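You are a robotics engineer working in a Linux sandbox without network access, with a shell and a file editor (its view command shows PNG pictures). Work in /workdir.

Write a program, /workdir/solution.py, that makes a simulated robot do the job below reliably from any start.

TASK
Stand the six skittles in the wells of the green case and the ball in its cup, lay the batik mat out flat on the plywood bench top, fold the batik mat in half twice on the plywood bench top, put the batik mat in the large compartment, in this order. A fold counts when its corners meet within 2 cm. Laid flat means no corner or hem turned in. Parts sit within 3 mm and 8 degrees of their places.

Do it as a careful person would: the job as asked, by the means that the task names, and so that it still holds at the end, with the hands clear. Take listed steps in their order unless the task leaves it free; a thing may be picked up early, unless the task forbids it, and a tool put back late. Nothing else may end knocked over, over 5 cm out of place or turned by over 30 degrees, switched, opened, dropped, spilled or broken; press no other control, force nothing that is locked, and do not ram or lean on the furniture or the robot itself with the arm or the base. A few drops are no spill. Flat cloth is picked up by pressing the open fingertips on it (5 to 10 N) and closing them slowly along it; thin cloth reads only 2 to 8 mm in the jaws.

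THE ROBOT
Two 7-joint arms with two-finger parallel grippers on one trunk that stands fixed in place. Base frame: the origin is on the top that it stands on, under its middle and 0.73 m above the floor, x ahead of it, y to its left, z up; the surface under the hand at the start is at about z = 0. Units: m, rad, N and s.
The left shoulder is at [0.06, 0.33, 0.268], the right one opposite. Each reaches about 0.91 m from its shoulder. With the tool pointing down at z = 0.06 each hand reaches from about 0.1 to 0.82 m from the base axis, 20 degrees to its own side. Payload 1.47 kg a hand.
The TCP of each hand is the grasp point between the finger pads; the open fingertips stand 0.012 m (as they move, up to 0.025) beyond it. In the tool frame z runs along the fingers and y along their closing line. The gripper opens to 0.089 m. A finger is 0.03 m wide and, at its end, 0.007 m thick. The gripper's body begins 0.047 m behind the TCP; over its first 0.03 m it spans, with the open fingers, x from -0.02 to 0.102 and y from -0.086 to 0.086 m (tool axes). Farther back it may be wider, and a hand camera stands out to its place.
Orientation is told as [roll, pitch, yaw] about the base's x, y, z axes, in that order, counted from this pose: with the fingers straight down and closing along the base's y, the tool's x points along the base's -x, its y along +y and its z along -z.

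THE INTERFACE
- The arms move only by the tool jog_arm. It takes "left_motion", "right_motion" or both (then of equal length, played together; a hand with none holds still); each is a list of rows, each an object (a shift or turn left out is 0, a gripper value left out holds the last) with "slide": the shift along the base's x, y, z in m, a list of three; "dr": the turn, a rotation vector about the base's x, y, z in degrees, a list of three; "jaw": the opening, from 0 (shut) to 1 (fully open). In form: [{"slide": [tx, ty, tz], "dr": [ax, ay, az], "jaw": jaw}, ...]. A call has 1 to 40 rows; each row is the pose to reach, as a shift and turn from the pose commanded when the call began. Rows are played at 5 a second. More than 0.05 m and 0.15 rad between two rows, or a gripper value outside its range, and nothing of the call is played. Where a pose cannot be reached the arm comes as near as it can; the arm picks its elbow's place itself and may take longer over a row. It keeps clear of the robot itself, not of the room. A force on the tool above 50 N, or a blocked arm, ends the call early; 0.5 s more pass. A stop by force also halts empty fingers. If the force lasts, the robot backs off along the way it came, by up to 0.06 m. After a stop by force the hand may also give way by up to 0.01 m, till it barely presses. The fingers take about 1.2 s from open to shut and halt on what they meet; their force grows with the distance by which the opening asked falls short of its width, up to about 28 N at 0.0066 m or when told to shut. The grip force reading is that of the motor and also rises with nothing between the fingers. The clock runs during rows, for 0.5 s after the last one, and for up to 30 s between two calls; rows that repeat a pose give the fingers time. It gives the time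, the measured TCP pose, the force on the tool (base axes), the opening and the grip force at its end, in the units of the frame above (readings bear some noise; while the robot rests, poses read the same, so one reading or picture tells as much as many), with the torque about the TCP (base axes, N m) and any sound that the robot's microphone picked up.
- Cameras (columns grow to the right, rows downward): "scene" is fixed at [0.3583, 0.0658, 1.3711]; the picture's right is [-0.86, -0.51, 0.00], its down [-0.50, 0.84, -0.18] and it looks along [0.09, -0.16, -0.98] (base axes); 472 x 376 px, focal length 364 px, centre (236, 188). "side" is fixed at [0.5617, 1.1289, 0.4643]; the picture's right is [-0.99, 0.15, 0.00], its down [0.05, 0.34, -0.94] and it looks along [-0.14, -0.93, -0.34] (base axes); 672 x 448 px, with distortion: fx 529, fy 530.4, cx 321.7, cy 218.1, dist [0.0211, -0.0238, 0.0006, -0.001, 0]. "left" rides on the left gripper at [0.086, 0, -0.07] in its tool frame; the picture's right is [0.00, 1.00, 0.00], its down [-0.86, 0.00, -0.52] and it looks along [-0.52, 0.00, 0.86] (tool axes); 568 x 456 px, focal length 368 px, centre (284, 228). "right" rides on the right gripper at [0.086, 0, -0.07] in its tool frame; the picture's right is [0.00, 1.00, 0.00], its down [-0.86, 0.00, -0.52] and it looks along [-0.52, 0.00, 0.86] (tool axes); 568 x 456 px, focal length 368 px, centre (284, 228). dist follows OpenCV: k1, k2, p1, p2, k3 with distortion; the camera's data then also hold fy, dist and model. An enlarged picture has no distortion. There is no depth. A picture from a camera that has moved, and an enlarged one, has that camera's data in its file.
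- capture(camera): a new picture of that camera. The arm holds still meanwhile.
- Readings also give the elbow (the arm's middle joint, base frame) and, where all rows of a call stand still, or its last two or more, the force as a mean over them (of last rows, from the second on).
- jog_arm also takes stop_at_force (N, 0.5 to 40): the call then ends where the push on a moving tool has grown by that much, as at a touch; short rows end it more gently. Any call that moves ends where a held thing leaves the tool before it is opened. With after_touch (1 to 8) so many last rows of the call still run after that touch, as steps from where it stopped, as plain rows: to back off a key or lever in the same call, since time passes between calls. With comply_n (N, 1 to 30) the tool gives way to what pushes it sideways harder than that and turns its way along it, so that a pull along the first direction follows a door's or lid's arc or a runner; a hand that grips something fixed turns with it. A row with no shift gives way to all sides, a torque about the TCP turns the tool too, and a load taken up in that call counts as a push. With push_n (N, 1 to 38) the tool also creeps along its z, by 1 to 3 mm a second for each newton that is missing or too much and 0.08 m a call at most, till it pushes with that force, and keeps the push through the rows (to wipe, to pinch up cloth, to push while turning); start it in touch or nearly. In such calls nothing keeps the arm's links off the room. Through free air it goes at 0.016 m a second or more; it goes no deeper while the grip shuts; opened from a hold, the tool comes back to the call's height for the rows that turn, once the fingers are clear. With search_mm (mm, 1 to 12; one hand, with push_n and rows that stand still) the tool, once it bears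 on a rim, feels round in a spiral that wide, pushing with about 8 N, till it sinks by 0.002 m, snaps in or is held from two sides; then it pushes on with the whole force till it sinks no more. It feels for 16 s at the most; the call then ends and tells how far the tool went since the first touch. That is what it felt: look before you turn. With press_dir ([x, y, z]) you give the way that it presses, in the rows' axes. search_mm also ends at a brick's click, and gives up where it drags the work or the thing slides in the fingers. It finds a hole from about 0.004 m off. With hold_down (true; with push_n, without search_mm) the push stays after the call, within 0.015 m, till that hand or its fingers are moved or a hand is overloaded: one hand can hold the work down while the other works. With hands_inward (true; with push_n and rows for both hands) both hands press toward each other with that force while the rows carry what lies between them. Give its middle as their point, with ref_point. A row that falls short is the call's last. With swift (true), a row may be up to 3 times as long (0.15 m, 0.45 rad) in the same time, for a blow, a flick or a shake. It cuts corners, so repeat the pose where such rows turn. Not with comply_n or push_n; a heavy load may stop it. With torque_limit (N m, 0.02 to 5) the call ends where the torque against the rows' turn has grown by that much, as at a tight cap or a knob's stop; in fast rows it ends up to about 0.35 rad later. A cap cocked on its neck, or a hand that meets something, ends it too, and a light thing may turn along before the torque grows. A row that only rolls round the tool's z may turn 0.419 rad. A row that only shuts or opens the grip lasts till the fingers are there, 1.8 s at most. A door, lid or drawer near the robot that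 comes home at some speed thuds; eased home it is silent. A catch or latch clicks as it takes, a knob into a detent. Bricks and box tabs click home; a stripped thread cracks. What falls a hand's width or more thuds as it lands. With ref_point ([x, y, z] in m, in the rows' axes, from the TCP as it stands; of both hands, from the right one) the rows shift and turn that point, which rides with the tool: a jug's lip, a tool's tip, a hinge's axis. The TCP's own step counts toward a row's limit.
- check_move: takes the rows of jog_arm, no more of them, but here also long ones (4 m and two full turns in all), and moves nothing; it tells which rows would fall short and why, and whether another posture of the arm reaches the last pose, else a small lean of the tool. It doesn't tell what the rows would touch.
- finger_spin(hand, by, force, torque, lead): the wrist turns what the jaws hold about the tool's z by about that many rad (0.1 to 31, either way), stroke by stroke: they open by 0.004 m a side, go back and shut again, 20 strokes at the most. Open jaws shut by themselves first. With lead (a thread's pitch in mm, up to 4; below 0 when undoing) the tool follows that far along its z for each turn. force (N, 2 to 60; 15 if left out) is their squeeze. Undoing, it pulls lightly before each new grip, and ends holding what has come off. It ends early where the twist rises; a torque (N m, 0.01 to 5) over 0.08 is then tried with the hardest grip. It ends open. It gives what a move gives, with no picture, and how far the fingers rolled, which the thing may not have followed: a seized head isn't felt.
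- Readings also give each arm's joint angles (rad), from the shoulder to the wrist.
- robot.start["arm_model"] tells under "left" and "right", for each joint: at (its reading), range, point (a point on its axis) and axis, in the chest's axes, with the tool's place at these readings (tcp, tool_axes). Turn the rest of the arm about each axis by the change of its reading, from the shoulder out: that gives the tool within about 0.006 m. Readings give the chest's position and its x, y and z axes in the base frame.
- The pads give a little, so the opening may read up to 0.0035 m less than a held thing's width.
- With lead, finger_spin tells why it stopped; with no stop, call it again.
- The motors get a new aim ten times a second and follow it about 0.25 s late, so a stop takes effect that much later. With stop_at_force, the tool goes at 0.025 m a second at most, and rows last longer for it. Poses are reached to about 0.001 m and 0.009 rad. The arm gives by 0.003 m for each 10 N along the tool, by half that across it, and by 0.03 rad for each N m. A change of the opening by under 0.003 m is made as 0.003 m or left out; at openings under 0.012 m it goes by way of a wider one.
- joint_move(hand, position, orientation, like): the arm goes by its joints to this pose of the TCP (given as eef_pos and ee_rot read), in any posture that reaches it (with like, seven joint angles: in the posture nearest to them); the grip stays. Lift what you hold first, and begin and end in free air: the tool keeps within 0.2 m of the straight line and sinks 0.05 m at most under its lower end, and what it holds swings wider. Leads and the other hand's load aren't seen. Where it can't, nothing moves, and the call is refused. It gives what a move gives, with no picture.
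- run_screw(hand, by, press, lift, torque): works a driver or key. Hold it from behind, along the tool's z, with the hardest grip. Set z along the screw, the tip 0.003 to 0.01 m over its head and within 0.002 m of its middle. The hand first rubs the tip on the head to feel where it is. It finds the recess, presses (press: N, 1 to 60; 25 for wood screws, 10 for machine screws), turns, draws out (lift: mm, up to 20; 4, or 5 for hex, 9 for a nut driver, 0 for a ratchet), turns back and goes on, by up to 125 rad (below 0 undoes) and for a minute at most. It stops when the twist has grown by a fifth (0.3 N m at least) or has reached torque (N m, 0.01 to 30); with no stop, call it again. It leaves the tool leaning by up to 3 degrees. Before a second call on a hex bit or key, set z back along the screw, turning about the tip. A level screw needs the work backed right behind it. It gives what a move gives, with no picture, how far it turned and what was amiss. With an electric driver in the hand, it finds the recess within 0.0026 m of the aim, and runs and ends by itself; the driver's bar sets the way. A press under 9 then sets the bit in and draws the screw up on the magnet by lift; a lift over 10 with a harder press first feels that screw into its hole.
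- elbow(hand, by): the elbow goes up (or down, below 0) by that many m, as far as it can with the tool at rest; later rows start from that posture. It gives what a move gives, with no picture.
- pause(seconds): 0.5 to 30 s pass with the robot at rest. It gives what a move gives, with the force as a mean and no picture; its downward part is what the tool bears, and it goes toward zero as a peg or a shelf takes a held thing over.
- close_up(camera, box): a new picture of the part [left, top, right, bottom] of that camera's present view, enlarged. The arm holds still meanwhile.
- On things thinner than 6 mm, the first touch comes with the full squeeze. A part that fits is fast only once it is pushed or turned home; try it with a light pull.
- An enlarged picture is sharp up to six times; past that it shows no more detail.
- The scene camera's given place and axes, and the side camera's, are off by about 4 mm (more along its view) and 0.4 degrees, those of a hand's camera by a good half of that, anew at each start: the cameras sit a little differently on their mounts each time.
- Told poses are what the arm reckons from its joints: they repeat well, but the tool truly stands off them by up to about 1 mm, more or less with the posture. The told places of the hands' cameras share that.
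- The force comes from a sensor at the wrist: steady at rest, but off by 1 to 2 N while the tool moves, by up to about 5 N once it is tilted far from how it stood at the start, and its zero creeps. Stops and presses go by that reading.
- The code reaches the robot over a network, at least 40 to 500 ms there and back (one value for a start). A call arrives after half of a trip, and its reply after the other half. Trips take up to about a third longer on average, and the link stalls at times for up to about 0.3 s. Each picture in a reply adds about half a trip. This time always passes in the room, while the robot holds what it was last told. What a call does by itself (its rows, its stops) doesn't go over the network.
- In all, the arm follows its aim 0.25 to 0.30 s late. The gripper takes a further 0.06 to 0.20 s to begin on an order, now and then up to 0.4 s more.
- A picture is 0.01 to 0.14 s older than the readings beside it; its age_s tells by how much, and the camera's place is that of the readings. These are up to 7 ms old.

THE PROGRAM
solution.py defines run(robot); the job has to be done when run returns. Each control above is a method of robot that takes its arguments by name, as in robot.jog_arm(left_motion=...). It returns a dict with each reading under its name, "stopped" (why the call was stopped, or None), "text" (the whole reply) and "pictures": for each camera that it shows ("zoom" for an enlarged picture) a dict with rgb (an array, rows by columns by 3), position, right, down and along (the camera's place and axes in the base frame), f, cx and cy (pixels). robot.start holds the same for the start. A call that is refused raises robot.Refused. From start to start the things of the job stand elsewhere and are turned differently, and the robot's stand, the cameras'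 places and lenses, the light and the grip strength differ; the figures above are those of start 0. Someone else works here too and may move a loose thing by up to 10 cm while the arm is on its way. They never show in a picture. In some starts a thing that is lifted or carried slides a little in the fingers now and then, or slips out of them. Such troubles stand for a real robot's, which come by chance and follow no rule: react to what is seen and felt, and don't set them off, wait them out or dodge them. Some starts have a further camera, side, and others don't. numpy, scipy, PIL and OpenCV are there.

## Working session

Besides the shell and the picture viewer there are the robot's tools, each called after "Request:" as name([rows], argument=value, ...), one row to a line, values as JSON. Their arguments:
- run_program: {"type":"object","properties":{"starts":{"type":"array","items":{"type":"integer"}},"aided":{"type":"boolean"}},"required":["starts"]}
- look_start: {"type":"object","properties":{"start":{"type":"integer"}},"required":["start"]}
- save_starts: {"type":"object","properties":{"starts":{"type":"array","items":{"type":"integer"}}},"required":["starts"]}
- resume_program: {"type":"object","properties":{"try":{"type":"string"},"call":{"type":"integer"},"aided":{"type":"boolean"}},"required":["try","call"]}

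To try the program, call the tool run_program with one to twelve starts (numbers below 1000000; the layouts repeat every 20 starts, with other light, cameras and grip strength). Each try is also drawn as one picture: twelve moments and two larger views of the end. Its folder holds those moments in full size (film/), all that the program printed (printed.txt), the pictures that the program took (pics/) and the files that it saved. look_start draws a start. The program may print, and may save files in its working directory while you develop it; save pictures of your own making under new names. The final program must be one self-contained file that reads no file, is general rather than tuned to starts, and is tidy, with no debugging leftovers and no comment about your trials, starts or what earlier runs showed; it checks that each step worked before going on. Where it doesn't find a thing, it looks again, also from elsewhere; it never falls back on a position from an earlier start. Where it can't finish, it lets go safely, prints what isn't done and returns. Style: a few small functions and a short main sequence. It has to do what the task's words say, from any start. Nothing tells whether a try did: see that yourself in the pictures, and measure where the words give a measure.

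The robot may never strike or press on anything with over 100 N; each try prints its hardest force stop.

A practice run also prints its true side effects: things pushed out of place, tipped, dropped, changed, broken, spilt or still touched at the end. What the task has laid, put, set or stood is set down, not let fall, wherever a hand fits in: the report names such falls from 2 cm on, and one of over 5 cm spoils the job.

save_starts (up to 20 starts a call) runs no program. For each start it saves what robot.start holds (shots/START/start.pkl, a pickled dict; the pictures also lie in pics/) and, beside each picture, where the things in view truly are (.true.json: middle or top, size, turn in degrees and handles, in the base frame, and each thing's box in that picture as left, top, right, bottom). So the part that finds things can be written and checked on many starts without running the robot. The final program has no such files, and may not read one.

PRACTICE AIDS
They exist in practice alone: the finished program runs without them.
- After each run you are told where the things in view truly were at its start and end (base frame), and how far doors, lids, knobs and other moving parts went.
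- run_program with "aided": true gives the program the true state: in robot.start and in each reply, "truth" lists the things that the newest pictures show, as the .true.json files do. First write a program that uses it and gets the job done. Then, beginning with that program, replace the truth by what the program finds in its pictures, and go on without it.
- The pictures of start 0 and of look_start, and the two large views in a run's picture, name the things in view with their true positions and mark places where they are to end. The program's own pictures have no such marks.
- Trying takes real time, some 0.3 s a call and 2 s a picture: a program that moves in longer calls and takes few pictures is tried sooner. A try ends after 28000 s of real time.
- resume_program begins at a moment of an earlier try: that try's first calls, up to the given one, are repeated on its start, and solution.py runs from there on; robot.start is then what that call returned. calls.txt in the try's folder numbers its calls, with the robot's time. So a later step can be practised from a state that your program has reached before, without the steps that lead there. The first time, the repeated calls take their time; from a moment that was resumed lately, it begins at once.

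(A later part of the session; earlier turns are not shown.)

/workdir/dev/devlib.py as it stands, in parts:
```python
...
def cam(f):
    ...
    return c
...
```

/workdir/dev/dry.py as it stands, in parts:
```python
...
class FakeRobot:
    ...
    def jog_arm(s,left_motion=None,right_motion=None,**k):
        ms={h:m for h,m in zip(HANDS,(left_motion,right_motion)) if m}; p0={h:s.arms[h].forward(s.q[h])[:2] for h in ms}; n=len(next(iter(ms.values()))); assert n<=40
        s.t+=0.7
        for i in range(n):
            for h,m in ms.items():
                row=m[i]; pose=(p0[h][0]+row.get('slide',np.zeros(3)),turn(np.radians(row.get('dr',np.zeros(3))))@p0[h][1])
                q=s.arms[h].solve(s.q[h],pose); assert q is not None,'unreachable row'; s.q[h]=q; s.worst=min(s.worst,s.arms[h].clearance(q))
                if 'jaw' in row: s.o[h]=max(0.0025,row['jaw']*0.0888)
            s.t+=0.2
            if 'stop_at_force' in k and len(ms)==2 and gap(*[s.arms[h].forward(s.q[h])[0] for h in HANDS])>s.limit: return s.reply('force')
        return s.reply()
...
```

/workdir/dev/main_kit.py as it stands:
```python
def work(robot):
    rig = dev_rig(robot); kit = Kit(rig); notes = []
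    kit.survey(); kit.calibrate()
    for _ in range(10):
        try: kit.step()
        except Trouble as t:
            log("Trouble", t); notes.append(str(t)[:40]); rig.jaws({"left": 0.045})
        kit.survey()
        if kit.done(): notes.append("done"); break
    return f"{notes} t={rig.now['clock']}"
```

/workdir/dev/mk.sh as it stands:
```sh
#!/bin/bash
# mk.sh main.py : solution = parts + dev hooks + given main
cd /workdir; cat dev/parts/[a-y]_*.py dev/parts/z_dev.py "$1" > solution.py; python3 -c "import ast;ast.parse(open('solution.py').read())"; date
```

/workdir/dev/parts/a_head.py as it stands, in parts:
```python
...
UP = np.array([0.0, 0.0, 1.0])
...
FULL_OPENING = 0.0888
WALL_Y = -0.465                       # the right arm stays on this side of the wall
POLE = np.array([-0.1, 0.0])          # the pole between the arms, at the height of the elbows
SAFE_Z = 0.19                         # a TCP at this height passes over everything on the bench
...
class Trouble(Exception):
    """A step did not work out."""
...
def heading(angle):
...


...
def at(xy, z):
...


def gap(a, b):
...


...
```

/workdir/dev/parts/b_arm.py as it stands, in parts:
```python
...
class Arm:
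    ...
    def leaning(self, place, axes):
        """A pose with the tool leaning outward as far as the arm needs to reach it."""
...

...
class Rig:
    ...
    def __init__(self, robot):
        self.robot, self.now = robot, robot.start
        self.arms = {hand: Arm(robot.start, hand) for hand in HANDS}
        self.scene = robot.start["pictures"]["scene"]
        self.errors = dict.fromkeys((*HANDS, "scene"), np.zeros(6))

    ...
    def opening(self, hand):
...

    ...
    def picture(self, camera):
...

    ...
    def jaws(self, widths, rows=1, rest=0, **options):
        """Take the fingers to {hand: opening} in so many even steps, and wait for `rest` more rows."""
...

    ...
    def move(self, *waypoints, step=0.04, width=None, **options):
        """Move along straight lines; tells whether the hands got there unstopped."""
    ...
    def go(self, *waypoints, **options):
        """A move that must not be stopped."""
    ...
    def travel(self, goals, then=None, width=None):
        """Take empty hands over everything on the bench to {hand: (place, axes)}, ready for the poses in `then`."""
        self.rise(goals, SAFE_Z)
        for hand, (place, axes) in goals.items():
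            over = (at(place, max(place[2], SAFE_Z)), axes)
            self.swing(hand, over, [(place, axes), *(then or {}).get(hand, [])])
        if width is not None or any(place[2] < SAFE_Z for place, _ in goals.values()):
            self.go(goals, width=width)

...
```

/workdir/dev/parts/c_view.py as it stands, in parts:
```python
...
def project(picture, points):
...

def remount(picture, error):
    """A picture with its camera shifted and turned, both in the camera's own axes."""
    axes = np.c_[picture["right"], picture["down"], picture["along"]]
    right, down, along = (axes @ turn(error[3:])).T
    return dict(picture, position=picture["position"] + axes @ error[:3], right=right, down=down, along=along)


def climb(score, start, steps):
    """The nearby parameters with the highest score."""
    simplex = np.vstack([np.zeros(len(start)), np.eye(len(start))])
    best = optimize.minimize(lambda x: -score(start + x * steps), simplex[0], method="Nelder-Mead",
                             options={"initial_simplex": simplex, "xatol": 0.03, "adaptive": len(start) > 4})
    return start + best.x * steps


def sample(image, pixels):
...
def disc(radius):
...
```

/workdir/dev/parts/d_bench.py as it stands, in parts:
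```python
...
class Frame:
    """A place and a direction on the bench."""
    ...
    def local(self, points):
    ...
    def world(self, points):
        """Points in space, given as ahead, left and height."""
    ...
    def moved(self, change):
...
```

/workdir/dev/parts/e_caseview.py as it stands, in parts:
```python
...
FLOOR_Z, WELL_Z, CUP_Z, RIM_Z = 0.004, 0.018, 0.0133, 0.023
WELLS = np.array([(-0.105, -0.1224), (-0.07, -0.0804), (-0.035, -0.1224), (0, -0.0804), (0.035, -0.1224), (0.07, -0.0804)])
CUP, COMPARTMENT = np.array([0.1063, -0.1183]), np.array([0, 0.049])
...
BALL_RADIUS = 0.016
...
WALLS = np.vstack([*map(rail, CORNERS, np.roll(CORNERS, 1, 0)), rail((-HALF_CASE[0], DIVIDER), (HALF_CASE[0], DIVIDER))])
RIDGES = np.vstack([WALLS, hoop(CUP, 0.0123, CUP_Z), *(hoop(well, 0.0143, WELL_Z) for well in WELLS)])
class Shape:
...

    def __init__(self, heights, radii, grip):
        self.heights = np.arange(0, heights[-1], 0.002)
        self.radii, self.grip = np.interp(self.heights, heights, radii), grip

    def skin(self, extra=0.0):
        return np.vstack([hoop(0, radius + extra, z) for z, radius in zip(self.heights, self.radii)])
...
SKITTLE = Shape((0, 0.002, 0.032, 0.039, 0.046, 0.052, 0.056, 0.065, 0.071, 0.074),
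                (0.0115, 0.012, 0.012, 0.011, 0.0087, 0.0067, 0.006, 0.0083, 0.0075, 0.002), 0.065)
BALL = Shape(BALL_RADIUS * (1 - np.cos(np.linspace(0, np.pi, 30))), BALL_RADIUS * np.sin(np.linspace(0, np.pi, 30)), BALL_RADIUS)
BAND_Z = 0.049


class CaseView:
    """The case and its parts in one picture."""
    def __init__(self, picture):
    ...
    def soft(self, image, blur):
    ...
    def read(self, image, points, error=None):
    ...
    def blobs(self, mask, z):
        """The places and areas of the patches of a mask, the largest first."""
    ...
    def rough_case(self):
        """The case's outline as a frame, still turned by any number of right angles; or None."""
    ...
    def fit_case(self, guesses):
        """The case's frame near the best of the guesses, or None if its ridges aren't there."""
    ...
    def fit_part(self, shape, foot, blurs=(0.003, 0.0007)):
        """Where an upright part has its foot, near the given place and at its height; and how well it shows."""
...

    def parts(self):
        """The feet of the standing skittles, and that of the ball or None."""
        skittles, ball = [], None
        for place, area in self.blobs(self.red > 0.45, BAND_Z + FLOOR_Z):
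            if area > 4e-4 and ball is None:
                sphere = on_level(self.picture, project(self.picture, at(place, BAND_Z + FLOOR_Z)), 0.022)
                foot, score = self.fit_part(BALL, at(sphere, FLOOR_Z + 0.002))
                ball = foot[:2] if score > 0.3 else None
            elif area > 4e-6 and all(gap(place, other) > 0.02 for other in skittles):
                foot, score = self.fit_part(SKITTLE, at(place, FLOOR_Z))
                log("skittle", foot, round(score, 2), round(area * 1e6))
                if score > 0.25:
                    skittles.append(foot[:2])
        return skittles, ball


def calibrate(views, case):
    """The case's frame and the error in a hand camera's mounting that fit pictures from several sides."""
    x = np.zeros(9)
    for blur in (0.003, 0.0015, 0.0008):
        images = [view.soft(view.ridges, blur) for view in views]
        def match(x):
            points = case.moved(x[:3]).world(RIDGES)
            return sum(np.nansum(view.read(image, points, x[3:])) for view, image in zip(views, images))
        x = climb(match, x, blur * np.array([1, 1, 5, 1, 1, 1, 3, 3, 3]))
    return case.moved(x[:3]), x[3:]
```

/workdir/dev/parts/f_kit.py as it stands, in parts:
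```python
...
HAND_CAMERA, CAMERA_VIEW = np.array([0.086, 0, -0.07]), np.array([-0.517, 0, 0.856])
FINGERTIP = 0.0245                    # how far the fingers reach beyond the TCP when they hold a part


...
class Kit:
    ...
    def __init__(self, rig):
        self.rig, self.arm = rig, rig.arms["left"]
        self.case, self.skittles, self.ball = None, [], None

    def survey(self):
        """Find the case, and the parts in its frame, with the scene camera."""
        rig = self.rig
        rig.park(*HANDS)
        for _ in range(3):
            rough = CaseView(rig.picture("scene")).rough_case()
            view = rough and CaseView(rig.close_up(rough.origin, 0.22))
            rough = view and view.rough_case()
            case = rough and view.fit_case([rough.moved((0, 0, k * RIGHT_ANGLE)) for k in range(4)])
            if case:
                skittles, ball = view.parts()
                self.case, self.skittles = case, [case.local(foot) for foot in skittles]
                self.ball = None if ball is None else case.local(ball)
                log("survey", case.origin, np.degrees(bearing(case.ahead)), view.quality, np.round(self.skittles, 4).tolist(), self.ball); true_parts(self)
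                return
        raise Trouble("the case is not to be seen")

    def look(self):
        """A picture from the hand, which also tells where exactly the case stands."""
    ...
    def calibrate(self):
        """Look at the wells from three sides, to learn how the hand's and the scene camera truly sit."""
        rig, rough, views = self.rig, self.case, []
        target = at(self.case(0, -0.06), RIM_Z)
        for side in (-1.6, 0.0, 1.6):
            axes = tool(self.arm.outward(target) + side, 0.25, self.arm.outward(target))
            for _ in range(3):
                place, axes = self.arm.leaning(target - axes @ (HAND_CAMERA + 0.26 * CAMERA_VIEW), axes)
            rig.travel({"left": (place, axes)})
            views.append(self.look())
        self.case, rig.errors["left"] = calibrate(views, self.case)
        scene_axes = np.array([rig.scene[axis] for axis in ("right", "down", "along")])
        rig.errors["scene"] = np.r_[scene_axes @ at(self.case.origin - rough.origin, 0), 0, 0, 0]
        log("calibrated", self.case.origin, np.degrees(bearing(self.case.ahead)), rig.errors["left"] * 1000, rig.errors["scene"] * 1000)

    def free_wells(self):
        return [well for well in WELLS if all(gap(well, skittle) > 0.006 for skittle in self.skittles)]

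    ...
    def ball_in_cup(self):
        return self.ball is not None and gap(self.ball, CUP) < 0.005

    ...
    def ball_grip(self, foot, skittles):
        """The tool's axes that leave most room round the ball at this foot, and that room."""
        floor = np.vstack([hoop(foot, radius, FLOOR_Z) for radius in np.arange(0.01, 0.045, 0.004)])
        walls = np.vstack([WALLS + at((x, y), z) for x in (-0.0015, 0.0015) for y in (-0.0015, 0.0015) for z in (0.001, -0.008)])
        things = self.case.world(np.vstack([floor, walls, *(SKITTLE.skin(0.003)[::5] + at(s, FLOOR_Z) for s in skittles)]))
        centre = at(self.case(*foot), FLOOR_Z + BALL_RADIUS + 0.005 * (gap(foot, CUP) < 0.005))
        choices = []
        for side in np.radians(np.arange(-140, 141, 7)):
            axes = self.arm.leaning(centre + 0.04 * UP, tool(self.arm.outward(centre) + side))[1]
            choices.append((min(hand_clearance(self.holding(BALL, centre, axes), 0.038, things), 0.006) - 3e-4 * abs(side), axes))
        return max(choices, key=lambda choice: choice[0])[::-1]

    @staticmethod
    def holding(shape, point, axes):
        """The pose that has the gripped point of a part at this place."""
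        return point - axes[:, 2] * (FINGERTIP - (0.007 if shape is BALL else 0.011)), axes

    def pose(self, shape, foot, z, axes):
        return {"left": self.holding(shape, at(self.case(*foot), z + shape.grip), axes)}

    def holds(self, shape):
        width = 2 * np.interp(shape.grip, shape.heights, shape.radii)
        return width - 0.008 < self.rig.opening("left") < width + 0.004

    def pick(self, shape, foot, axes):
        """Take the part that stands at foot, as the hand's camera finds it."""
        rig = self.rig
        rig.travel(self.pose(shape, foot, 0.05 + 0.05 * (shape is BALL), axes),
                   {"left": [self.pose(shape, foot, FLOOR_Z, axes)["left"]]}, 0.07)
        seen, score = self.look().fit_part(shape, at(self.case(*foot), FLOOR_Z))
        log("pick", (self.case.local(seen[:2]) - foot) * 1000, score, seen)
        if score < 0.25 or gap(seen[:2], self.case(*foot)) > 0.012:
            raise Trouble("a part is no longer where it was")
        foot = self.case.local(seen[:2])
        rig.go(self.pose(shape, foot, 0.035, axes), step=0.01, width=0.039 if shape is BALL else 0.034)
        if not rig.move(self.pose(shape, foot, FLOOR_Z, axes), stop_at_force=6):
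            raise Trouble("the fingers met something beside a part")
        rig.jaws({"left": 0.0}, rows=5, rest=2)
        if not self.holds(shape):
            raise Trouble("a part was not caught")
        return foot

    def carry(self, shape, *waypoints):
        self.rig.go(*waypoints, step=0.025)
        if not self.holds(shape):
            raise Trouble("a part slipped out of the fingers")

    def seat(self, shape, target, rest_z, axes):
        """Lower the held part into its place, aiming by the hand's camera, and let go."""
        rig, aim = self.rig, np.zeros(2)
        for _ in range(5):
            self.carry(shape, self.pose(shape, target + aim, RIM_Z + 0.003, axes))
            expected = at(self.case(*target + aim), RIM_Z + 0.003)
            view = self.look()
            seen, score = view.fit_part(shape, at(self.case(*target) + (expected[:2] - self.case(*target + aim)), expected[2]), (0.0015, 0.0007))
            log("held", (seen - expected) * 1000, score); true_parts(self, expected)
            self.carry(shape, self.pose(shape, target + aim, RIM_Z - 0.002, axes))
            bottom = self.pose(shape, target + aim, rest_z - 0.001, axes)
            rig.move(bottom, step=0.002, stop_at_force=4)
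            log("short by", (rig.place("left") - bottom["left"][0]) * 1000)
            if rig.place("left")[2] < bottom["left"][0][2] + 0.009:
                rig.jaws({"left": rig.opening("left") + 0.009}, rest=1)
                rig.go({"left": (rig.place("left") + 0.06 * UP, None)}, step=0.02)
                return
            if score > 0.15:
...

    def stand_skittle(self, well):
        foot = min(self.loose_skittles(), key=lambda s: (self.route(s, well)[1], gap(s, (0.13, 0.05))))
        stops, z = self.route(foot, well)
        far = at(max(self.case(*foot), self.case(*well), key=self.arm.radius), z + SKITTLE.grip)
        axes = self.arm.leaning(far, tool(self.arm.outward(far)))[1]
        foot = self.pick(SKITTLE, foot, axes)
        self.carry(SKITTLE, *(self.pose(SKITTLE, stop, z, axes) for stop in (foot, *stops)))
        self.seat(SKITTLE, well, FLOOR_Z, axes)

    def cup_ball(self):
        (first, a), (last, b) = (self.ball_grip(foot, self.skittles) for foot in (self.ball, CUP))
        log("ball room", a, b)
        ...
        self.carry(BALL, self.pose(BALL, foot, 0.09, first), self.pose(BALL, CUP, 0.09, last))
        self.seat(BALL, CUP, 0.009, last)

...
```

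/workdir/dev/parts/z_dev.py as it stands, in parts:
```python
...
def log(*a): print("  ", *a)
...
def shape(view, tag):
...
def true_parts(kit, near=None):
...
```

```bash
cd /workdir/runs; grep -v "^   skittle" 019_start2/log.txt | cut -c1-210 | sed -n '1,200p' | grep -v "pic {" | sed -n '10,100p'; echo; sed -n 1,16p 019_start7/log.txt | cut -c1-200; grep -h "held\|short by\|calibr" 019_start[013]/log.txt | cut -c1-120 | paste - - | head -30
```

```text
#10 t15.9 jog_a L [0.767 0.1   0.182] r[  0  14 162] F[-0.1, -0.1, 0.0] o88.8 c0.22 s-0.0
   look 0.96270424 (array([0.024, 0.06 ]), np.float64(0.10146831178755868))
#12 t18.6 joint L [0.736 0.161 0.19 ] r[  14    0 -106] F[0.2, -0.2, 0.1] o88.8 c0.27 s-0.0
#13 t20.2 jog_a L [0.736 0.161 0.171] r[  14    0 -107] F[0.1, -0.1, 0.1] o88.8 c0.27 s-0.0
   look 0.988879 (array([-0.25 ,  0.786]), np.float64(0.0050327528962723035))
   calibrated [0.737 0.164] 14.355255350829724 [  1.405  -2.454  -1.772 -10.849  -5.154   2.223] [ 4.705  4.335 -0.714  0.     0.     0.   ]
#15 t22.1 jog_a L [0.736 0.162 0.189] r[  14    0 -107] F[-0.1, 0.0, -0.3] o88.8 c0.27 s-0.0
#16 t24.6 joint L [0.764 0.27  0.19 ] r[  0   3 175] F[0.0, -0.2, 0.2] o88.8 c0.20 s0.0
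#17 t25.8 jog_a L [0.763 0.269 0.129] r[  0   3 175] F[-0.1, -0.1, -0.1] o70.0 c0.20 s0.0
   look 1.0023206 (array([ 0.374, -1.411]), np.float64(-0.07493933960124115))
   pick [-1.261  0.096] 0.73419666 [0.764 0.268 0.004]
#19 t27.1 jog_a L [0.764 0.268 0.114] r[  0   3 175] F[0.1, 0.0, 0.1] o34.0 c0.20 s0.0
#20 t29.0 jog_a L [0.763 0.268 0.082] r[  0   3 175] F[0.0, -0.1, 0.1] o34.0 c0.19 s0.0
#21 t31.8 jog_a L [0.763 0.268 0.082] r[  0   3 175] F[0.1, 0.0, 0.1] o16.5 c0.19 s0.0
#22 t35.4 jog_a L [0.665 0.018 0.112] r[  0   3 175] F[0.0, 0.2, -0.3] o16.5 c0.23 s0.0
#23 t36.4 jog_a L [0.666 0.018 0.105] r[  0   3 175] F[0.1, 0.0, -0.1] o16.5 c0.23 s0.0
   look 0.94460934 (array([1.745, 0.743]), np.float64(-0.10822998991679379))
   held [ 4.457 -1.719  0.   ] 0.30200022
   TRUE wooden skittle [0.667, 0.018, 0.065] tilt 0 [0.028, 0.102] [0.666 0.018 0.026]
#25 t37.4 jog_a L [0.667 0.019 0.101] r[  0   3 175] F[0.1, -0.1, 0.1] o16.5 c0.22 s0.0
#26 t40.0 jog_a L [0.667 0.019 0.082] r[  0   3 175] F[-0.2, 0.1, 1.5] o16.5 c0.22 s0.0
   short by [-0.295 -0.125  0.219]
#27 t41.2 jog_a L [0.667 0.019 0.081] r[  0   3 175] F[0.0, -0.1, 0.1] o24.8 c0.22 s0.0
#28 t42.4 jog_a L [0.666 0.019 0.14 ] r[  0   3 175] F[0.0, 0.1, -0.3] o24.8 c0.23 s0.0
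#29 t43.5 jog_a L [0.666 0.019 0.19 ] r[  0   3 175] F[0.0, 0.0, -0.2] o24.8 c0.24 s0.0
#30 t46.3 joint L [0.38 0.48 0.48] r[   0   63 -180] F[0.1, -0.5, 0.1] o24.8 c0.04 s0.0
   survey [0.737 0.164] 14.64785485583681 0.9342058 [[0.0475, 0.0048], [-0.1051, -0.1243], [-0.0162, 0.0908]] [0.105 0.05 ]
   CASE [0.739, 0.164, 0.012] 15.0
   TRUE wooden skittle [0.624, 0.133, 0.028] tilt 68 [0.0, 0.055] None
#33 t50.6 joint L [0.781 0.182 0.191] r[  0   9 169] F[-0.1, -0.2, 0.1] o24.8 c0.19 s-0.0
#34 t52.4 jog_a L [0.78  0.18  0.128] r[  0   9 168] F[-0.1, -0.1, 0.3] o70.0 c0.19 s-0.0
   look 0.96499985 (array([ 0.37, -0.24]), np.float64(-0.2911082609554654))
   pick [-1.378 -0.216] 0.7417774 [0.781 0.179 0.004]
#36 t53.6 jog_a L [0.779 0.18  0.113] r[  0   9 168] F[0.0, -0.2, 0.1] o34.0 c0.19 s-0.0
#37 t55.5 jog_a L [0.779 0.179 0.082] r[  0   9 168] F[-0.1, -0.1, 0.2] o34.0 c0.18 s-0.0
#38 t58.5 jog_a L [0.779 0.18  0.082] r[  0   9 168] F[0.0, -0.1, 0.2] o16.8 c0.18 s-0.0
#39 t60.9 jog_a L [0.687 0.069 0.113] r[  0   9 169] F[-0.1, -0.1, -0.2] o16.8 c0.25 s-0.0
#40 t61.8 jog_a L [0.688 0.068 0.105] r[  0   9 168] F[-0.1, -0.1, -0.2] o16.8 c0.25 s-0.0
   look 0.8917648 (array([ 1.123, -0.229]), np.float64(-0.0730765595685936))
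   held [1.844 0.006 0.   ] 0.37591395
   TRUE wooden skittle [0.691, 0.069, 0.064] tilt 1 [0.026, 0.101] [0.69  0.068 0.026]
#42 t62.8 jog_a L [0.69  0.068 0.099] r[  0   9 168] F[-0.1, -0.1, 0.1] o16.8 c0.25 s-0.0
#43 t66.0 jog_a L [0.689 0.069 0.082] r[  0   9 168] F[0.4, -0.7, 2.9] o16.8 c0.24 s-0.0
   short by [-0.32   0.53   0.766]
#44 t68.2 jog_a L [0.688 0.069 0.08 ] r[  0   9 168] F[0.0, 0.0, 0.0] o26.1 c0.24 s-0.0
#45 t69.4 jog_a L [0.688 0.069 0.14 ] r[  0   9 168] F[0.0, 0.1, -0.1] o26.1 c0.26 s-0.0
#46 t70.4 jog_a L [0.688 0.069 0.19 ] r[  0   9 168] F[-0.1, -0.2, -0.4] o26.1 c0.27 s-0.0
#47 t73.1 joint L [0.38 0.48 0.48] r[  0  63 180] F[0.1, -0.6, 0.0] o26.1 c0.04 s0.1
   survey [0.737 0.164] 14.621960763427907 0.92279047 [[-0.105, -0.1246], [-0.0684, -0.081], [-0.0162, 0.0908]] [0.105 0.05 ]
   CASE [0.739, 0.164, 0.012] 15.0
   TRUE wooden skittle [0.624, 0.133, 0.028] tilt 69 [0.0, 0.055] None
#50 t76.9 joint L [0.697 0.249 0.19 ] r[  0   9 157] F[-0.2, -0.1, 0.1] o26.1 c0.30 s0.0
#51 t78.7 jog_a L [0.696 0.248 0.129] r[  0   9 156] F[-0.1, -0.2, 0.1] o69.6 c0.29 s0.0
   look 0.9701088 (array([-0.407, -1.47 ]), np.float64(-0.5439085276601531))
   pick [-0.85  -0.419] 0.7424483 [0.699 0.246 0.004]
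#53 t79.9 jog_a L [0.697 0.247 0.113] r[  0   9 156] F[0.0, -0.2, 0.3] o33.7 c0.28 s0.0
#54 t81.7 jog_a L [0.696 0.246 0.082] r[  0   9 156] F[0.0, -0.1, 0.3] o33.7 c0.27 s0.0
#55 t84.5 jog_a L [0.696 0.247 0.082] r[  0   9 156] F[0.0, 0.0, 0.3] o16.5 c0.27 s0.0
#56 t87.3 jog_a L [0.731 0.036 0.114] r[  0   9 156] F[-0.1, -0.2, -0.2] o16.5 c0.19 s0.0
#57 t88.3 jog_a L [0.731 0.035 0.104] r[  0   9 156] F[-0.2, 0.0, -0.1] o16.5 c0.19 s0.0
   look 0.8859361 (array([1.734, 0.691]), np.float64(0.32120165762562924))
   held [ 1.731 -1.752  0.   ] 0.3232611
   TRUE wooden skittle [0.734, 0.035, 0.063] tilt 1 [0.026, 0.1] [0.733 0.035 0.026]
#59 t89.3 jog_a L [0.733 0.036 0.099] r[  0   9 157] F[-0.1, -0.2, 0.1] o16.5 c0.19 s0.0
#60 t91.7 jog_a L [0.734 0.037 0.082] r[  0   9 157] F[-0.1, 0.0, 1.8] o16.5 c0.18 s0.0
   short by [0.802 0.366 1.066]
#61 t92.9 jog_a L [0.733 0.037 0.081] r[  0   9 157] F[0.0, -0.2, 0.1] o25.1 c0.18 s0.0
#62 t94.1 jog_a L [0.733 0.037 0.141] r[  0   9 157] F[0.0, 0.0, -0.3] o25.1 c0.19 s0.0
#63 t95.2 jog_a L [0.733 0.037 0.19 ] r[  0  12 157] F[-0.1, -0.2, -0.3] o25.1 c0.22 s0.0
#64 t98.1 joint L [0.38 0.48 0.48] r[  0  63 180] F[0.1, -0.4, 0.3] o25.1 c0.04 s0.1
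   survey [0.737 0.164] 14.614758311629572 0.916536 [[-0.0336, -0.1235], [-0.105, -0.1245]] [0.105 0.05 ]
   CASE [0.739, 0.164, 0.012] 15.0
   TRUE wooden skittle [0.624, 0.133, 0.028] tilt 69 [0.0, 0.055] None
   TRUE wooden skittle [0.745, 0.135, 0.025] tilt 75 [-0.001, 0.05] None
   Trouble a part is missing
#67 t99.8 jog_a L [0.38 0.48 0.48] r[  0  63 180] F[-0.1, -0.4, 0.2] o45.2 c0.04 s0.1
   survey [0.737 0.164] 14.610770423351221 0.91307074 [[-0.0337, -0.1235], [-0.105, -0.1245]] [0.105 0.05 ]
   CASE [0.739, 0.164, 0.012] 15.0
   TRUE wooden skittle [0.624, 0.133, 0.028] tilt 69 [0.0, 0.055] None
   TRUE wooden skittle [0.745, 0.135, 0.025] tilt 75 [-0.001, 0.05] None
   Trouble a part is missing
#70 t101.1 jog_a L [0.38 0.48 0.48] r[  0  63 180] F[0.1, -0.4, 0.2] o45.2 c0.04 s0.1
   survey [0.737 0.164] 14.611718125859046 0.9126118 [[-0.0336, -0.1235], [-0.105, -0.1245]] [0.105 0.05 ]
   CASE [0.739, 0.164, 0.012] 15.0
   TRUE wooden skittle [0.624, 0.133, 0.028] tilt 69 [0.0, 0.055] None
   TRUE wooden skittle [0.745, 0.135, 0.025] tilt 75 [-0.001, 0.05] None
   Trouble a part is missing
#73 t102.4 jog_a L [0.38 0.48 0.48] r[  0  63 180] F[-0.1, -0.4, 0.1] o45.2 c0.04 s0.1
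   survey [0.737 0.164] 14.611906683543731 0.9142449 [[-0.0335, -0.1235], [-0.105, -0.1245]] [0.105 0.05 ]
   CASE [0.739, 0.164, 0.012] 15.0
   TRUE wooden skittle [0.624, 0.133, 0.028] tilt 69 [0.0, 0.055] None

#1 t5.3 joint L [0.38 0.48 0.48] r[   0   63 -180] F[0.1, -0.3, -0.3] o88.8 c0.04 s0.1
#2 t8.3 joint R [ 0.5  -0.35  0.64] r[  0  63 180] F[4.3, 0.9, -0.1] o88.8 c0.05 s0.6
#3 pic {'camera': 'scene'}
#4 pic {'camera': 'scene', 'box': [133, 221, 298, 352]}
   survey [0.73  0.185] 165.52372349669687 1.0119685 [] [0.105 0.049]
   CASE [0.729, 0.181, 0.012] 165.0
#5 t12.1 joint L [0.7   0.2   0.191] r[-14   0  81] F[-0.1, 0.0, 0.2] o88.8 c0.30 s0.0
#6 t13.7 jog_a L [0.7   0.2   0.169] r[-14   0  81] F[-0.1, -0.2, -0.1] o88.8 c0.30 s0.0
#7 pic {'camera': 'left'}
   look 1.0164005 (array([-2.956, -3.851]), np.float64(-0.09326864676237523))
#8 t14.8 jog_a L [0.701 0.2   0.19 ] r[-14   0  81] F[-0.1, 0.0, -0.2] o88.8 c0.30 s0.0
#9 t17.4 joint L [0.754 0.242 0.19 ] r[  0  14 173] F[-0.3, -0.2, 0.3] o88.8 c0.27 s-0.0
#10 t18.2 jog_a L [0.755 0.242 0.183] r[  0  14 173] F[0.0, 0.0, -0.2] o88.8 c0.27 s-0.0
#11 pic {'camera': 'left'}
   look 1.0317537 (array([-0.362, -0.684]), np.float64(-0.11864449956682284))
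#12 t20.9 joint L [0.712 0.296 0.19 ] r[ 14  -1 -96] F[-0.2, -0.2, -0.2] o88.8 c0.30 s-0.0
   calibrated [0.752 0.18 ] 22.956536551108186 [  0.324   0.865  -0.147 -13.063   0.256  -0.87 ] [-3.8    2.526 -0.47   	   held [ 1.721 -1.943  0.   ] 0.29946756
   short by [ 0.485 -0.268  0.719]	   held [ 1.139 -0.218  0.   ] 0.34188858
   short by [-0.073 -0.522  1.319]	   held [ 1.507 -0.379  0.   ] 0.29854998
   short by [ 0.761 -0.319  1.36 ]	   held [ 2.307 -0.329  0.   ] 0.33550203
   short by [-0.121 -0.309  0.46 ]	   held [0.652 1.436 0.   ] 0.6905678
   short by [ 0.148  0.737 -0.205]	   held [ 1.189 -0.928  0.   ] 0.1304732
   short by [ 0.523 -0.345  1.171]	   held [ 0.906 -0.003  0.   ] 0.14952804
   short by [ 0.018 -0.288  0.671]	   calibrated [0.668 0.118] -120.90533644589043 [ 0.82  -0.69  -6.335 -4.33  -4.232  0.146] [-4.236 -0.891  0.201  0.   
   held [3.124 0.326 0.   ] 0.29361734	   short by [ 0.301 -0.359  0.5  ]
   held [ 2.805 -0.69   0.   ] 0.38995263	   short by [0.362 0.397 1.   ]
   held [ 1.743 -1.242  0.   ] 0.4085927	   short by [0.531 0.068 1.066]
   held [ 1.574 -1.325  0.   ] 0.37637803	   short by [-0.072  0.738  0.8  ]
   held [ 2.006 -0.507  0.   ] 0.3875184	   short by [ 0.313 -0.375  1.066]
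   held [1.719 0.2   0.   ] 0.41131657	   short by [ 0.344 -0.049  0.96 ]
   held [-1.212 -0.618  0.   ] 0.6608097	   short by [ 0.025 -0.297  0.4  ]
   calibrated [0.736 0.165] 97.3936101672158 [-2.245 -0.46  -2.464 -7.239 -0.695  0.982] [ 4.147  2.079 -0.359  0.     0	   held [ 1.361 -1.016  0.   ] 0.32658127
   short by [ 0.009 -0.317  1.278]	   held [ 1.105 -0.48   0.   ] 0.26026872
   short by [ 0.98  -0.929  2.067]	   held [0.163 0.121 0.   ] 0.1938339
   short by [0.248 0.161 1.109]	   held [ 0.638 -0.025  0.   ] 0.32716203
   short by [ 0.074 -0.064  1.261]	   held [ 1.783 -0.138  0.   ] 0.24445947
   short by [0.083 0.333 0.867]	   held [ 0.596 -0.02   0.   ] 0.4139664
   short by [0.229 0.442 0.895]	   held [1.014 1.708 0.   ] 0.5870881
   short by [-0.07  -0.52   0.957]	
```

```bash
cd /workdir/dev; cat > t.py <<'E'
from pics import *
import e_dummy if False else None
E
cat > t.py <<'E'
from pics import *
for n in (0,1,3,5):
    F=sorted(f for f in glob.glob(f'/workdir/runs/019_start{n}/pics/*_left.png') if '/000_' not in f)
    V=[CaseView(cam(f)) for f in F]; T=json.load(open(f'/workdir/shots/{n}/pics/000_scene.true.json'))['things'][0]
    c0=Frame(T['centre'][:2],heading(np.radians(T['yaw'])))
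    def bundle(views,free):
        x=np.zeros(10); st=np.array([1,1,5,1,1,1,3,3,3,1500])
        for blur in (0.002,0.0008):
            ims=[v.soft(v.ridges,blur) for v in views]
            def cost(y):
                z=x.copy(); z[free]+=y*st[free]*1e-3; P=c0.moved(z[:3]).world(RIDGES)
                return -sum(np.nansum(sample(i,project(dict(remount(v.picture,z[3:9]),f=v.picture['f']+z[9]),P))) for v,i in zip(views,ims))
            r=optimize.minimize(cost,np.zeros(len(free)),method='BFGS',options=dict(eps=0.05,maxiter=40)); x[free]+=r.x*st[free]*1e-3
        return x
    print('start',n,len(V))
    for name,views,free in (('3 full',V[:3],list(range(9))),('3 trans',V[:3],list(range(6))),('all full',V,list(range(9))),('all+f',V,list(range(10))),('all trans',V,list(range(6)))):
        x=bundle(views,free); c=c0.moved(x[:3]); res=[]
        for v in V[3:]:
            p=v.picture; v.picture=dict(remount(p,x[3:9]),f=p['f']+x[9]); im=v.soft(v.ridges,0.001)
            d=climb(lambda d:np.nansum(v.read(im,c.moved(d).world(RIDGES))),np.zeros(3),np.array([1,1,8])*1e-3); res.append(c.moved(d)(0,-0.06)-c(0,-0.06)); v.picture=p
        res=np.array(res)*1000
        print(' ',name,(x[:9]*1000).round(1),x[9].round(1),'pick',res[::2].mean(0).round(1),res[::2].std(0).round(1),'place',res[1::2].mean(0).round(1),res[1::2].std(0).round(1))
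E
time python3 t.py
```

```text
start 0 17
  3 full [ -0.2   0.7  -1.6  -0.4   0.6  -0.6 -14.3   3.    0.2] 0.0 pick [ 1.  -0.3] [0.3 0.4] place [0.9 0.2] [0.2 0.3]
  3 trans [ 0.   1.  -3.   0.3  4.6 -0.9  0.   0.   0. ] 0.0 pick [ 0.1 -0.5] [0.1 0.2] place [-0.5  0.5] [0.5 0.3]
  all full [  0.2   0.5  -0.7   0.8   0.5  -0.7 -15.   -1.   -1.1] 0.0 pick [ 0.6 -0.2] [0.3 0.3] place [0.4 0. ] [0.2 0.2]
  all+f [  0.4   0.7  -3.    0.5   1.4  -0.8 -11.9  -0.2   1. ] 0.5 pick [ 0.1 -0.3] [0.2 0.3] place [0.1 0.1] [0.3 0.1]
  all trans [-0.   0.9 -2.4  0.4  4.5 -0.7  0.   0.   0. ] 0.0 pick [ 0.3 -0.5] [0.2 0.3] place [-0.4  0.4] [0.5 0.3]
start 1 17
  3 full [-1.7 -0.3  0.7  0.7 -1.  -6.4 -5.5 -3.8  1.1] 0.0 pick [0.2 0.4] [0.4 0.3] place [ 0.8 -0.6] [0.4 0.4]
  3 trans [-1.7 -0.2  2.5 -0.4  0.5 -6.5  0.   0.   0. ] 0.0 pick [-0.1  0.4] [0.3 0.3] place [ 0.6 -0.1] [0.3 0.4]
  all full [-1.6 -0.2  2.4  0.   0.3 -6.2 -1.  -0.7 -1.4] 0.0 pick [-0.3  0.1] [0.3 0.3] place [ 0.4 -0.2] [0.2 0.3]
  all+f [-1.4 -0.2  1.8 -0.2 -0.  -3.3 -1.7 -0.2 -0.2] -4.4 pick [-0.4  0.3] [0.4 0.4] place [ 0.3 -0.1] [0.2 0.4]
  all trans [-1.6 -0.2  2.  -0.3  0.6 -6.2  0.   0.   0. ] 0.0 pick [-0.3  0.3] [0.3 0.2] place [ 0.4 -0.1] [0.2 0.3]
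start 3 17
  3 full [ -0.3   2.2  -8.   -2.2  -1.8  -2.6 -11.8  -1.   -2.3] 0.0 pick [ 1.2 -0.3] [0.3 0.3] place [0.8 0.3] [0.6 0.9]
  3 trans [-0.4  2.1 -9.1 -2.4  1.6 -2.8  0.   0.   0. ] 0.0 pick [ 0.8 -0.2] [0.4 0.3] place [-0.   0.3] [0.3 0.2]
  all full [-0.1  1.9 -6.4 -1.7 -0.4 -2.4 -7.8 -2.3 -2.2] 0.0 pick [ 0.5 -0.2] [0.3 0.2] place [0.1 0.1] [0.3 0.6]
  all+f [-0.1  1.8 -6.6 -1.7  0.6 -1.2 -4.  -2.2 -2.8] -1.6 pick [ 0.4 -0.1] [0.4 0.1] place [-0.1  0. ] [0.1 0.4]
  all trans [-0.2  2.  -7.9 -2.3  1.6 -2.7  0.   0.   0. ] 0.0 pick [ 0.6 -0.3] [0.4 0.3] place [-0.1  0.2] [0.1 0.2]
start 5 13
  3 full [ 1.2  1.2 -3.6  1.3 -0.4 -1.1 -9.   1.3  0.5] 0.0 pick [-0.  -0.4] [0.3 0.2] place [ 1.  -0.6] [0.1 0.2]
  3 trans [ 1.2  1.2 -3.9  1.6  2.2 -1.3  0.   0.   0. ] 0.0 pick [-0.4 -0.4] [0.2 0.3] place [ 0.2 -0.8] [0.2 0.1]
  all full [ 1.3  1.3 -1.7  0.2  1.3 -1.  -3.1  4.3 -0.8] 0.0 pick [-0.3 -0.1] [0.2 0.2] place [ 0.4 -0.1] [0.1 0.2]
  all+f [ 1.3  1.1 -2.5  0.9  1.3 -0.6 -2.9  2.1 -0.5] -0.7 pick [-0.3 -0.1] [0.2 0.3] place [ 0.3 -0.2] [0.1 0.2]
  all trans [ 1.1  0.9 -3.1  1.4  2.1 -1.5  0.   0.   0. ] 0.0 pick [-0.3  0.1] [0.1 0.2] place [ 0.3 -0.3] [0.1 0.1]
real	0m28.125s
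user	0m27.704s
sys	0m0.401s
```

```bash
cd /workdir/dev; python3 - <<'E'
import re
def sub(path,*pairs):
    s=open(path).read()
    for a,b in pairs:
        assert a in s,(path,a[:60]); s=s.replace(a,b)
    open(path,'w').write(s)
def cut(path,start,end,new):
    s=open(path).read(); i=s.index(start); j=s.index(end,i+1) if end else len(s); open(path,'w').write(s[:i]+new+s[j:])
open('ed.py','w').write('''def sub(path,*pairs):
    path='/workdir/dev/'+path; s=open(path).read()
    for a,b in pairs:
        assert a in s,(path,a[:60]); s=s.replace(a,b)
    open(path,'w').write(s)
def cut(path,start,end,new):
    path='/workdir/dev/'+path; s=open(path).read(); i=s.index(start); j=s.index(end,i+1) if end else len(s); open(path,'w').write(s[:i]+new+s[j:])
''')
cut('parts/c_view.py','def remount','def climb','''def remount(picture, error):
    """A picture with its camera shifted along its own axes."""
    return dict(picture, position=picture["position"] + error @ [picture["right"], picture["down"], picture["along"]])


''')
sub('parts/b_arm.py',('np.zeros(6))','np.zeros(3))'),
('''            over = (at(place, max(place[2], SAFE_Z)), axes)
''','''            over = self.arms[hand].leaning(at(place, SAFE_Z), axes) if place[2] < SAFE_Z else (place, axes)
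'''))
sub('parts/e_caseview.py',('x = np.zeros(9)','x = np.zeros(6)'),('[1, 1, 5, 1, 1, 1, 3, 3, 3]','[1, 1, 5, 1, 1, 1]'))
cut('parts/e_caseview.py','    def parts(self)','def calibrate','''    def find_ball(self):
        """Where the ball lies, or None."""
        for place, area in self.blobs(self.red > 0.6, 0.022)[:1]:
            foot, score = self.fit_part(BALL, at(place, FLOOR_Z + 0.002))
            if area > 3e-4 and score > 0.25:
                return foot[:2]

    def find_skittles(self, case):
        """The feet of the skittles that stand in the case."""
        rim = project(self.picture, case.world(WALLS)).astype(np.int32)
        inside = cv2.fillConvexPoly(np.zeros(self.warm.shape, np.uint8), cv2.convexHull(rim), 1)
        wooden = cv2.morphologyEx((self.red > 0.6).astype(np.uint8), cv2.MORPH_OPEN, disc(0.006 * self.scale)) == 0
        depth = self.soft(ndimage.distance_transform_edt(inside * wooden * (self.warm > 0.5)) / self.scale, 0.002)
        feet = []
        for place, _ in self.blobs((depth > 0.006) & (depth == ndimage.maximum_filter(depth, int(0.03 * self.scale))), 0.03):
            foot, score = self.fit_part(SKITTLE, at(place, FLOOR_Z))
            log("skittle", case.local(foot[:2]), round(score, 2))
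            if score > 0.3 and all(gap(foot[:2], other) > 0.02 for other in feet):
                feet.append(foot[:2])
        return feet


''')
sub('parts/f_kit.py',('skittles, ball = view.parts()','skittles, ball = view.find_skittles(case), view.find_ball()'),
('np.r_[scene_axes @ at(self.case.origin - rough.origin, 0), 0, 0, 0]','scene_axes @ at(self.case.origin - rough.origin, 0)'),
('0.26 * CAMERA_VIEW','0.24 * CAMERA_VIEW'),
('''self.holding(BALL, centre, axes), 0.038, things), 0.006)''','''(centre - axes @ BALL.in_hand, axes), 0.037, things), 0.006)'''),
('self.case, self.skittles, self.ball = None, [], None','self.case, self.skittles, self.ball, self.in_hand = None, [], None, None'))
cut('parts/f_kit.py','    @staticmethod','    def holds','''    def pose(self, shape, foot, z, axes):
        """The hand's pose when the part in it has its foot at a place in the case's frame."""
        return {"left": (at(self.case(*foot), z + shape.grip) - axes @ self.in_hand, axes)}

    def foot(self, shape):
        """Where the foot of the part in the hand is now."""
        place, axes = self.rig.pose("left")
        return place + axes @ self.in_hand - shape.grip * UP

    def learn_foot(self, shape, foot):
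        self.in_hand = self.in_hand + (foot - self.foot(shape)) @ self.rig.pose("left")[1]

''')
cut('parts/f_kit.py','    def pick(','    def stand_skittle','''    def pick(self, shape, foot, axes):
        """Take the part that stands at foot, as the hand's camera finds it."""
        rig, self.in_hand = self.rig, shape.in_hand
        rig.travel(self.pose(shape, foot, 0.115 - shape.grip, axes), {"left": [self.pose(shape, foot, FLOOR_Z, axes)["left"]]}, 0.07)
        seen, score = self.look().fit_part(shape, at(self.case(*foot), FLOOR_Z))
        log("pick", (self.case.local(seen[:2]) - foot) * 1000, score, seen)
        if score < 0.25 or gap(seen[:2], self.case(*foot)) > 0.012:
            raise Trouble("a part is no longer where it was")
        foot = self.case.local(seen[:2])
        rig.go(self.pose(shape, foot, 0.03, axes), step=0.01, width=0.037 if shape is BALL else 0.034)
        if not rig.move(self.pose(shape, foot, FLOOR_Z, axes), stop_at_force=6):
            raise Trouble("the fingers met something beside a part")
        rig.jaws({"left": 0.0}, rows=5, rest=2)
        if not self.holds(shape):
            raise Trouble("a part was not caught")
        self.learn_foot(shape, seen)
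        log("in hand", self.in_hand * 1000)
        return foot

    def carry(self, shape, *waypoints):
        self.rig.go(*waypoints, step=0.025)
        if not self.holds(shape):
            raise Trouble("a part slipped out of the fingers")

    def seat(self, shape, target, rest_z, axes):
        """Lower the held part into its place, aiming by the hand's camera, and let go."""
        rig = self.rig
        for attempt in range(5):
            self.carry(shape, self.pose(shape, target, RIM_Z + 0.004, axes))
            seen, score = self.look().fit_part(shape, self.foot(shape), (0.0015, 0.0007))
            log("held", (seen - self.foot(shape)) * 1000, "tool", (seen - self.foot(shape)) @ axes * 1000, round(score, 2), "lean", round(np.degrees(np.arccos(-axes[2, 2])))); true_parts(self, self.foot(shape))
            if score > 0.1 and (attempt or gap(seen, self.foot(shape)) > 0.003):
                self.learn_foot(shape, seen)
            self.carry(shape, self.pose(shape, target, WELL_Z + 0.004, axes))
            rig.move(self.pose(shape, target, rest_z - 0.001, axes), step=0.002, stop_at_force=4)
            log("short by", (self.foot(shape) - at(self.case(*target), rest_z)) * 1000)
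            if self.foot(shape)[2] < rest_z + 0.008:
                rig.jaws({"left": rig.opening("left") + (0.006 if shape is BALL else 0.012)}, rest=1)
                return rig.go({"left": (rig.place("left") + 0.04 * UP, None)}, step=0.02)
            self.learn_foot(shape, at(self.foot(shape), WELL_Z - 0.001))
        raise Trouble("a part would not go into its place")

''')
sub('parts/f_kit.py',('self.seat(BALL, CUP, 0.009, last)','self.seat(BALL, CUP, 0.008, last)'),("FINGERTIP = 0.0245                    # how far the fingers reach beyond the TCP when they hold a part\n",""))
sub('parts/e_caseview.py',('def __init__(self, heights, radii, grip):','def __init__(self, heights, radii, grip, depth):'),
('''np.interp(self.heights, heights, radii), grip
''','''np.interp(self.heights, heights, radii), grip
        self.in_hand = np.array([0, 0, FINGERTIP - depth])
'''),('0.0075, 0.002), 0.065)','0.0075, 0.002), 0.065, 0.011)'),('30)), BALL_RADIUS)','30)), BALL_RADIUS, 0.006)'),("BAND_Z = 0.049\n",""))
sub('parts/a_head.py',("WALL_Y =","FINGERTIP = 0.0245                    # how far the nearly shut fingers reach beyond the TCP\nWALL_Y ="))
E
cat > t.py <<'E'
from pics import *
import builtins
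for n in (0,1,2,3,5,7):
    F=sorted(f for f in glob.glob(f'/workdir/runs/019_start{n}/pics/*_zoom.png'))
    for f in F[:8:1]:
        v=CaseView(cam(f)); r=v.rough_case(); c=v.fit_case([r.moved((0,0,k*np.pi/2)) for k in range(4)]); sc=[]
        import devlib; devlib.log=lambda *a:sc.append(float(a[2]))
        s=v.find_skittles(c); b=v.find_ball(); print(n,len(s),np.round(sc,2),b is not None and (c.local(b)*1000).round(), [int(1000*min(gap(c.local(p),w) for w in WELLS)) for p in s])
        if n==7: break
E
python3 t.py; ./mk.sh dev/main_kit.py
```

```text
0 6 [0.55 0.6  0.6  0.59 0.61 0.61] [105.  50.] [88, 92, 87, 176, 171, 176]
0 6 [0.46 0.55 0.6  0.55 0.6  0.61] [105.  50.] [2, 88, 92, 177, 172, 176]
0 6 [0.45 0.57 0.55 0.56 0.61 0.62] [105.  50.] [2, 1, 88, 177, 172, 176]
0 6 [0.53 0.44 0.57 0.55 0.62 0.62] [105.  50.] [2, 2, 1, 88, 172, 176]
0 6 [0.52 0.44 0.54 0.56 0.62 0.62] [105.  50.] [2, 2, 2, 2, 171, 176]
0 6 [0.52 0.44 0.54 0.56 0.62 0.62] [ 108. -119.] [3, 2, 2, 2, 171, 176]
0 6 [0.51 0.52 0.44 0.54 0.56 0.62] [ 109. -119.] [3, 3, 2, 2, 2, 176]
0 6 [0.5  0.51 0.44 0.52 0.53 0.55] [ 109. -119.] [3, 3, 2, 3, 3, 2]
1 6 [0.48 0.48 0.53 0.44 0.5  0.43] [105.  49.] [177, 172, 89, 176, 93, 88]
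1 6 [0.47 0.49 0.53 0.43 0.52 0.43] [105.  49.] [177, 171, 89, 176, 93, 2]
1 6 [0.47 0.49 0.55 0.43 0.44 0.42] [105.  49.] [177, 172, 89, 176, 2, 2]
1 6 [0.5  0.54 0.43 0.46 0.44 0.42] [105.  49.] [172, 89, 176, 2, 3, 2]
1 6 [0.5  0.43 0.41 0.43 0.44 0.41] [105.  49.] [172, 176, 1, 2, 3, 2]
1 6 [0.44 0.43 0.41 0.43 0.44 0.42] [105.  49.] [177, 3, 1, 2, 3, 2]
1 6 [0.42 0.42 0.4  0.43 0.44 0.42] [105.  49.] [3, 3, 1, 2, 3, 2]
1 6 [0.41 0.4  0.4  0.44 0.44 0.41] [ 107. -118.] [3, 3, 1, 2, 3, 2]
2 6 [0.53 0.53 0.57 0.56 0.55 0.52] [105.  50.] [87, 88, 92, 172, 176, 176]
2 6 [0.48 0.33 0.56 0.54 0.57 0.54] [105.  50.] [1, 85, 88, 92, 171, 177]
2 5 [0.46 0.46 0.18 0.55 0.58 0.54] [105.  50.] [2, 1, 92, 171, 176]
2 4 [0.47 0.49 0.45 0.2  0.19 0.56] [105.  50.] [2, 1, 1, 176]
2 4 [0.46 0.5  0.45 0.19 0.18 0.56] [105.  50.] [2, 1, 1, 176]
2 4 [0.47 0.48 0.45 0.19 0.18 0.57] [105.  50.] [2, 1, 1, 176]
2 4 [0.47 0.49 0.45 0.2  0.18 0.57] [105.  50.] [2, 1, 1, 176]
2 4 [0.47 0.49 0.44 0.19 0.18 0.56] [105.  50.] [2, 1, 1, 176]
3 6 [0.54 0.59 0.58 0.64 0.62 0.62] [106.  51.] [87, 176, 92, 171, 87, 176]
3 6 [0.37 0.59 0.59 0.64 0.63 0.6 ] [106.  51.] [3, 176, 92, 171, 87, 176]
3 6 [0.38 0.54 0.6  0.64 0.64 0.61] [106.  51.] [3, 3, 176, 171, 87, 176]
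3 6 [0.37 0.54 0.59 0.47 0.64 0.64] [106.  51.] [3, 3, 176, 3, 171, 87]
3 6 [0.37 0.54 0.59 0.48 0.55 0.64] [106.  51.] [4, 3, 175, 3, 2, 171]
3 6 [0.37 0.54 0.6  0.48 0.54 0.49] [106.  51.] [4, 3, 175, 4, 2, 4]
3 6 [0.37 0.54 0.48 0.53 0.49 0.56] [106.  51.] [4, 3, 4, 2, 4, 3]
3 6 [0.36 0.54 0.48 0.54 0.47 0.53] [ 108. -120.] [4, 3, 4, 2, 4, 3]
5 6 [0.45 0.39 0.43 0.42 0.42 0.39] [104.  49.] [90, 177, 94, 172, 88, 177]
5 6 [0.44 0.4  0.48 0.37 0.42 0.38] [105.  49.] [90, 177, 94, 3, 172, 177]
5 6 [0.45 0.41 0.38 0.36 0.43 0.39] [105.  49.] [90, 177, 2, 3, 172, 177]
5 6 [0.45 0.4  0.39 0.35 0.44 0.39] [105.  49.] [90, 3, 2, 3, 172, 177]
5 6 [0.33 0.39 0.38 0.35 0.45 0.39] [105.  49.] [4, 3, 2, 3, 172, 177]
5 6 [0.4  0.33 0.37 0.37 0.35 0.39] [105.  49.] [3, 4, 3, 2, 3, 177]
5 6 [0.4  0.32 0.38 0.38 0.35 0.4 ] [105.  49.] [3, 4, 3, 2, 3, 177]
5 6 [0.4  0.33 0.38 0.37 0.35 0.39] [105.  49.] [3, 4, 3, 2, 3, 177]
7 6 [0.5  0.57 0.59 0.47 0.55 0.57] [105.  49.] [176, 170, 175, 87, 92, 88]
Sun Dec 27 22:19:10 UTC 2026
```

```bash
cd /workdir/dev; python3 - <<'E'
from ed import *
sub('parts/f_kit.py',('gap(well, skittle) > 0.006','gap(well, skittle) > 0.009'),('gap(self.ball, CUP) < 0.005','gap(self.ball, CUP) < 0.008'))
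sub('main_kit.py',('rig.jaws({"left": 0.045})','rig.jaws({"left": 0.045})\n            if len(notes) > 2: break'))
E
./mk.sh dev/main_kit.py
```

```text
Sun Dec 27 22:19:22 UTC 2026
```

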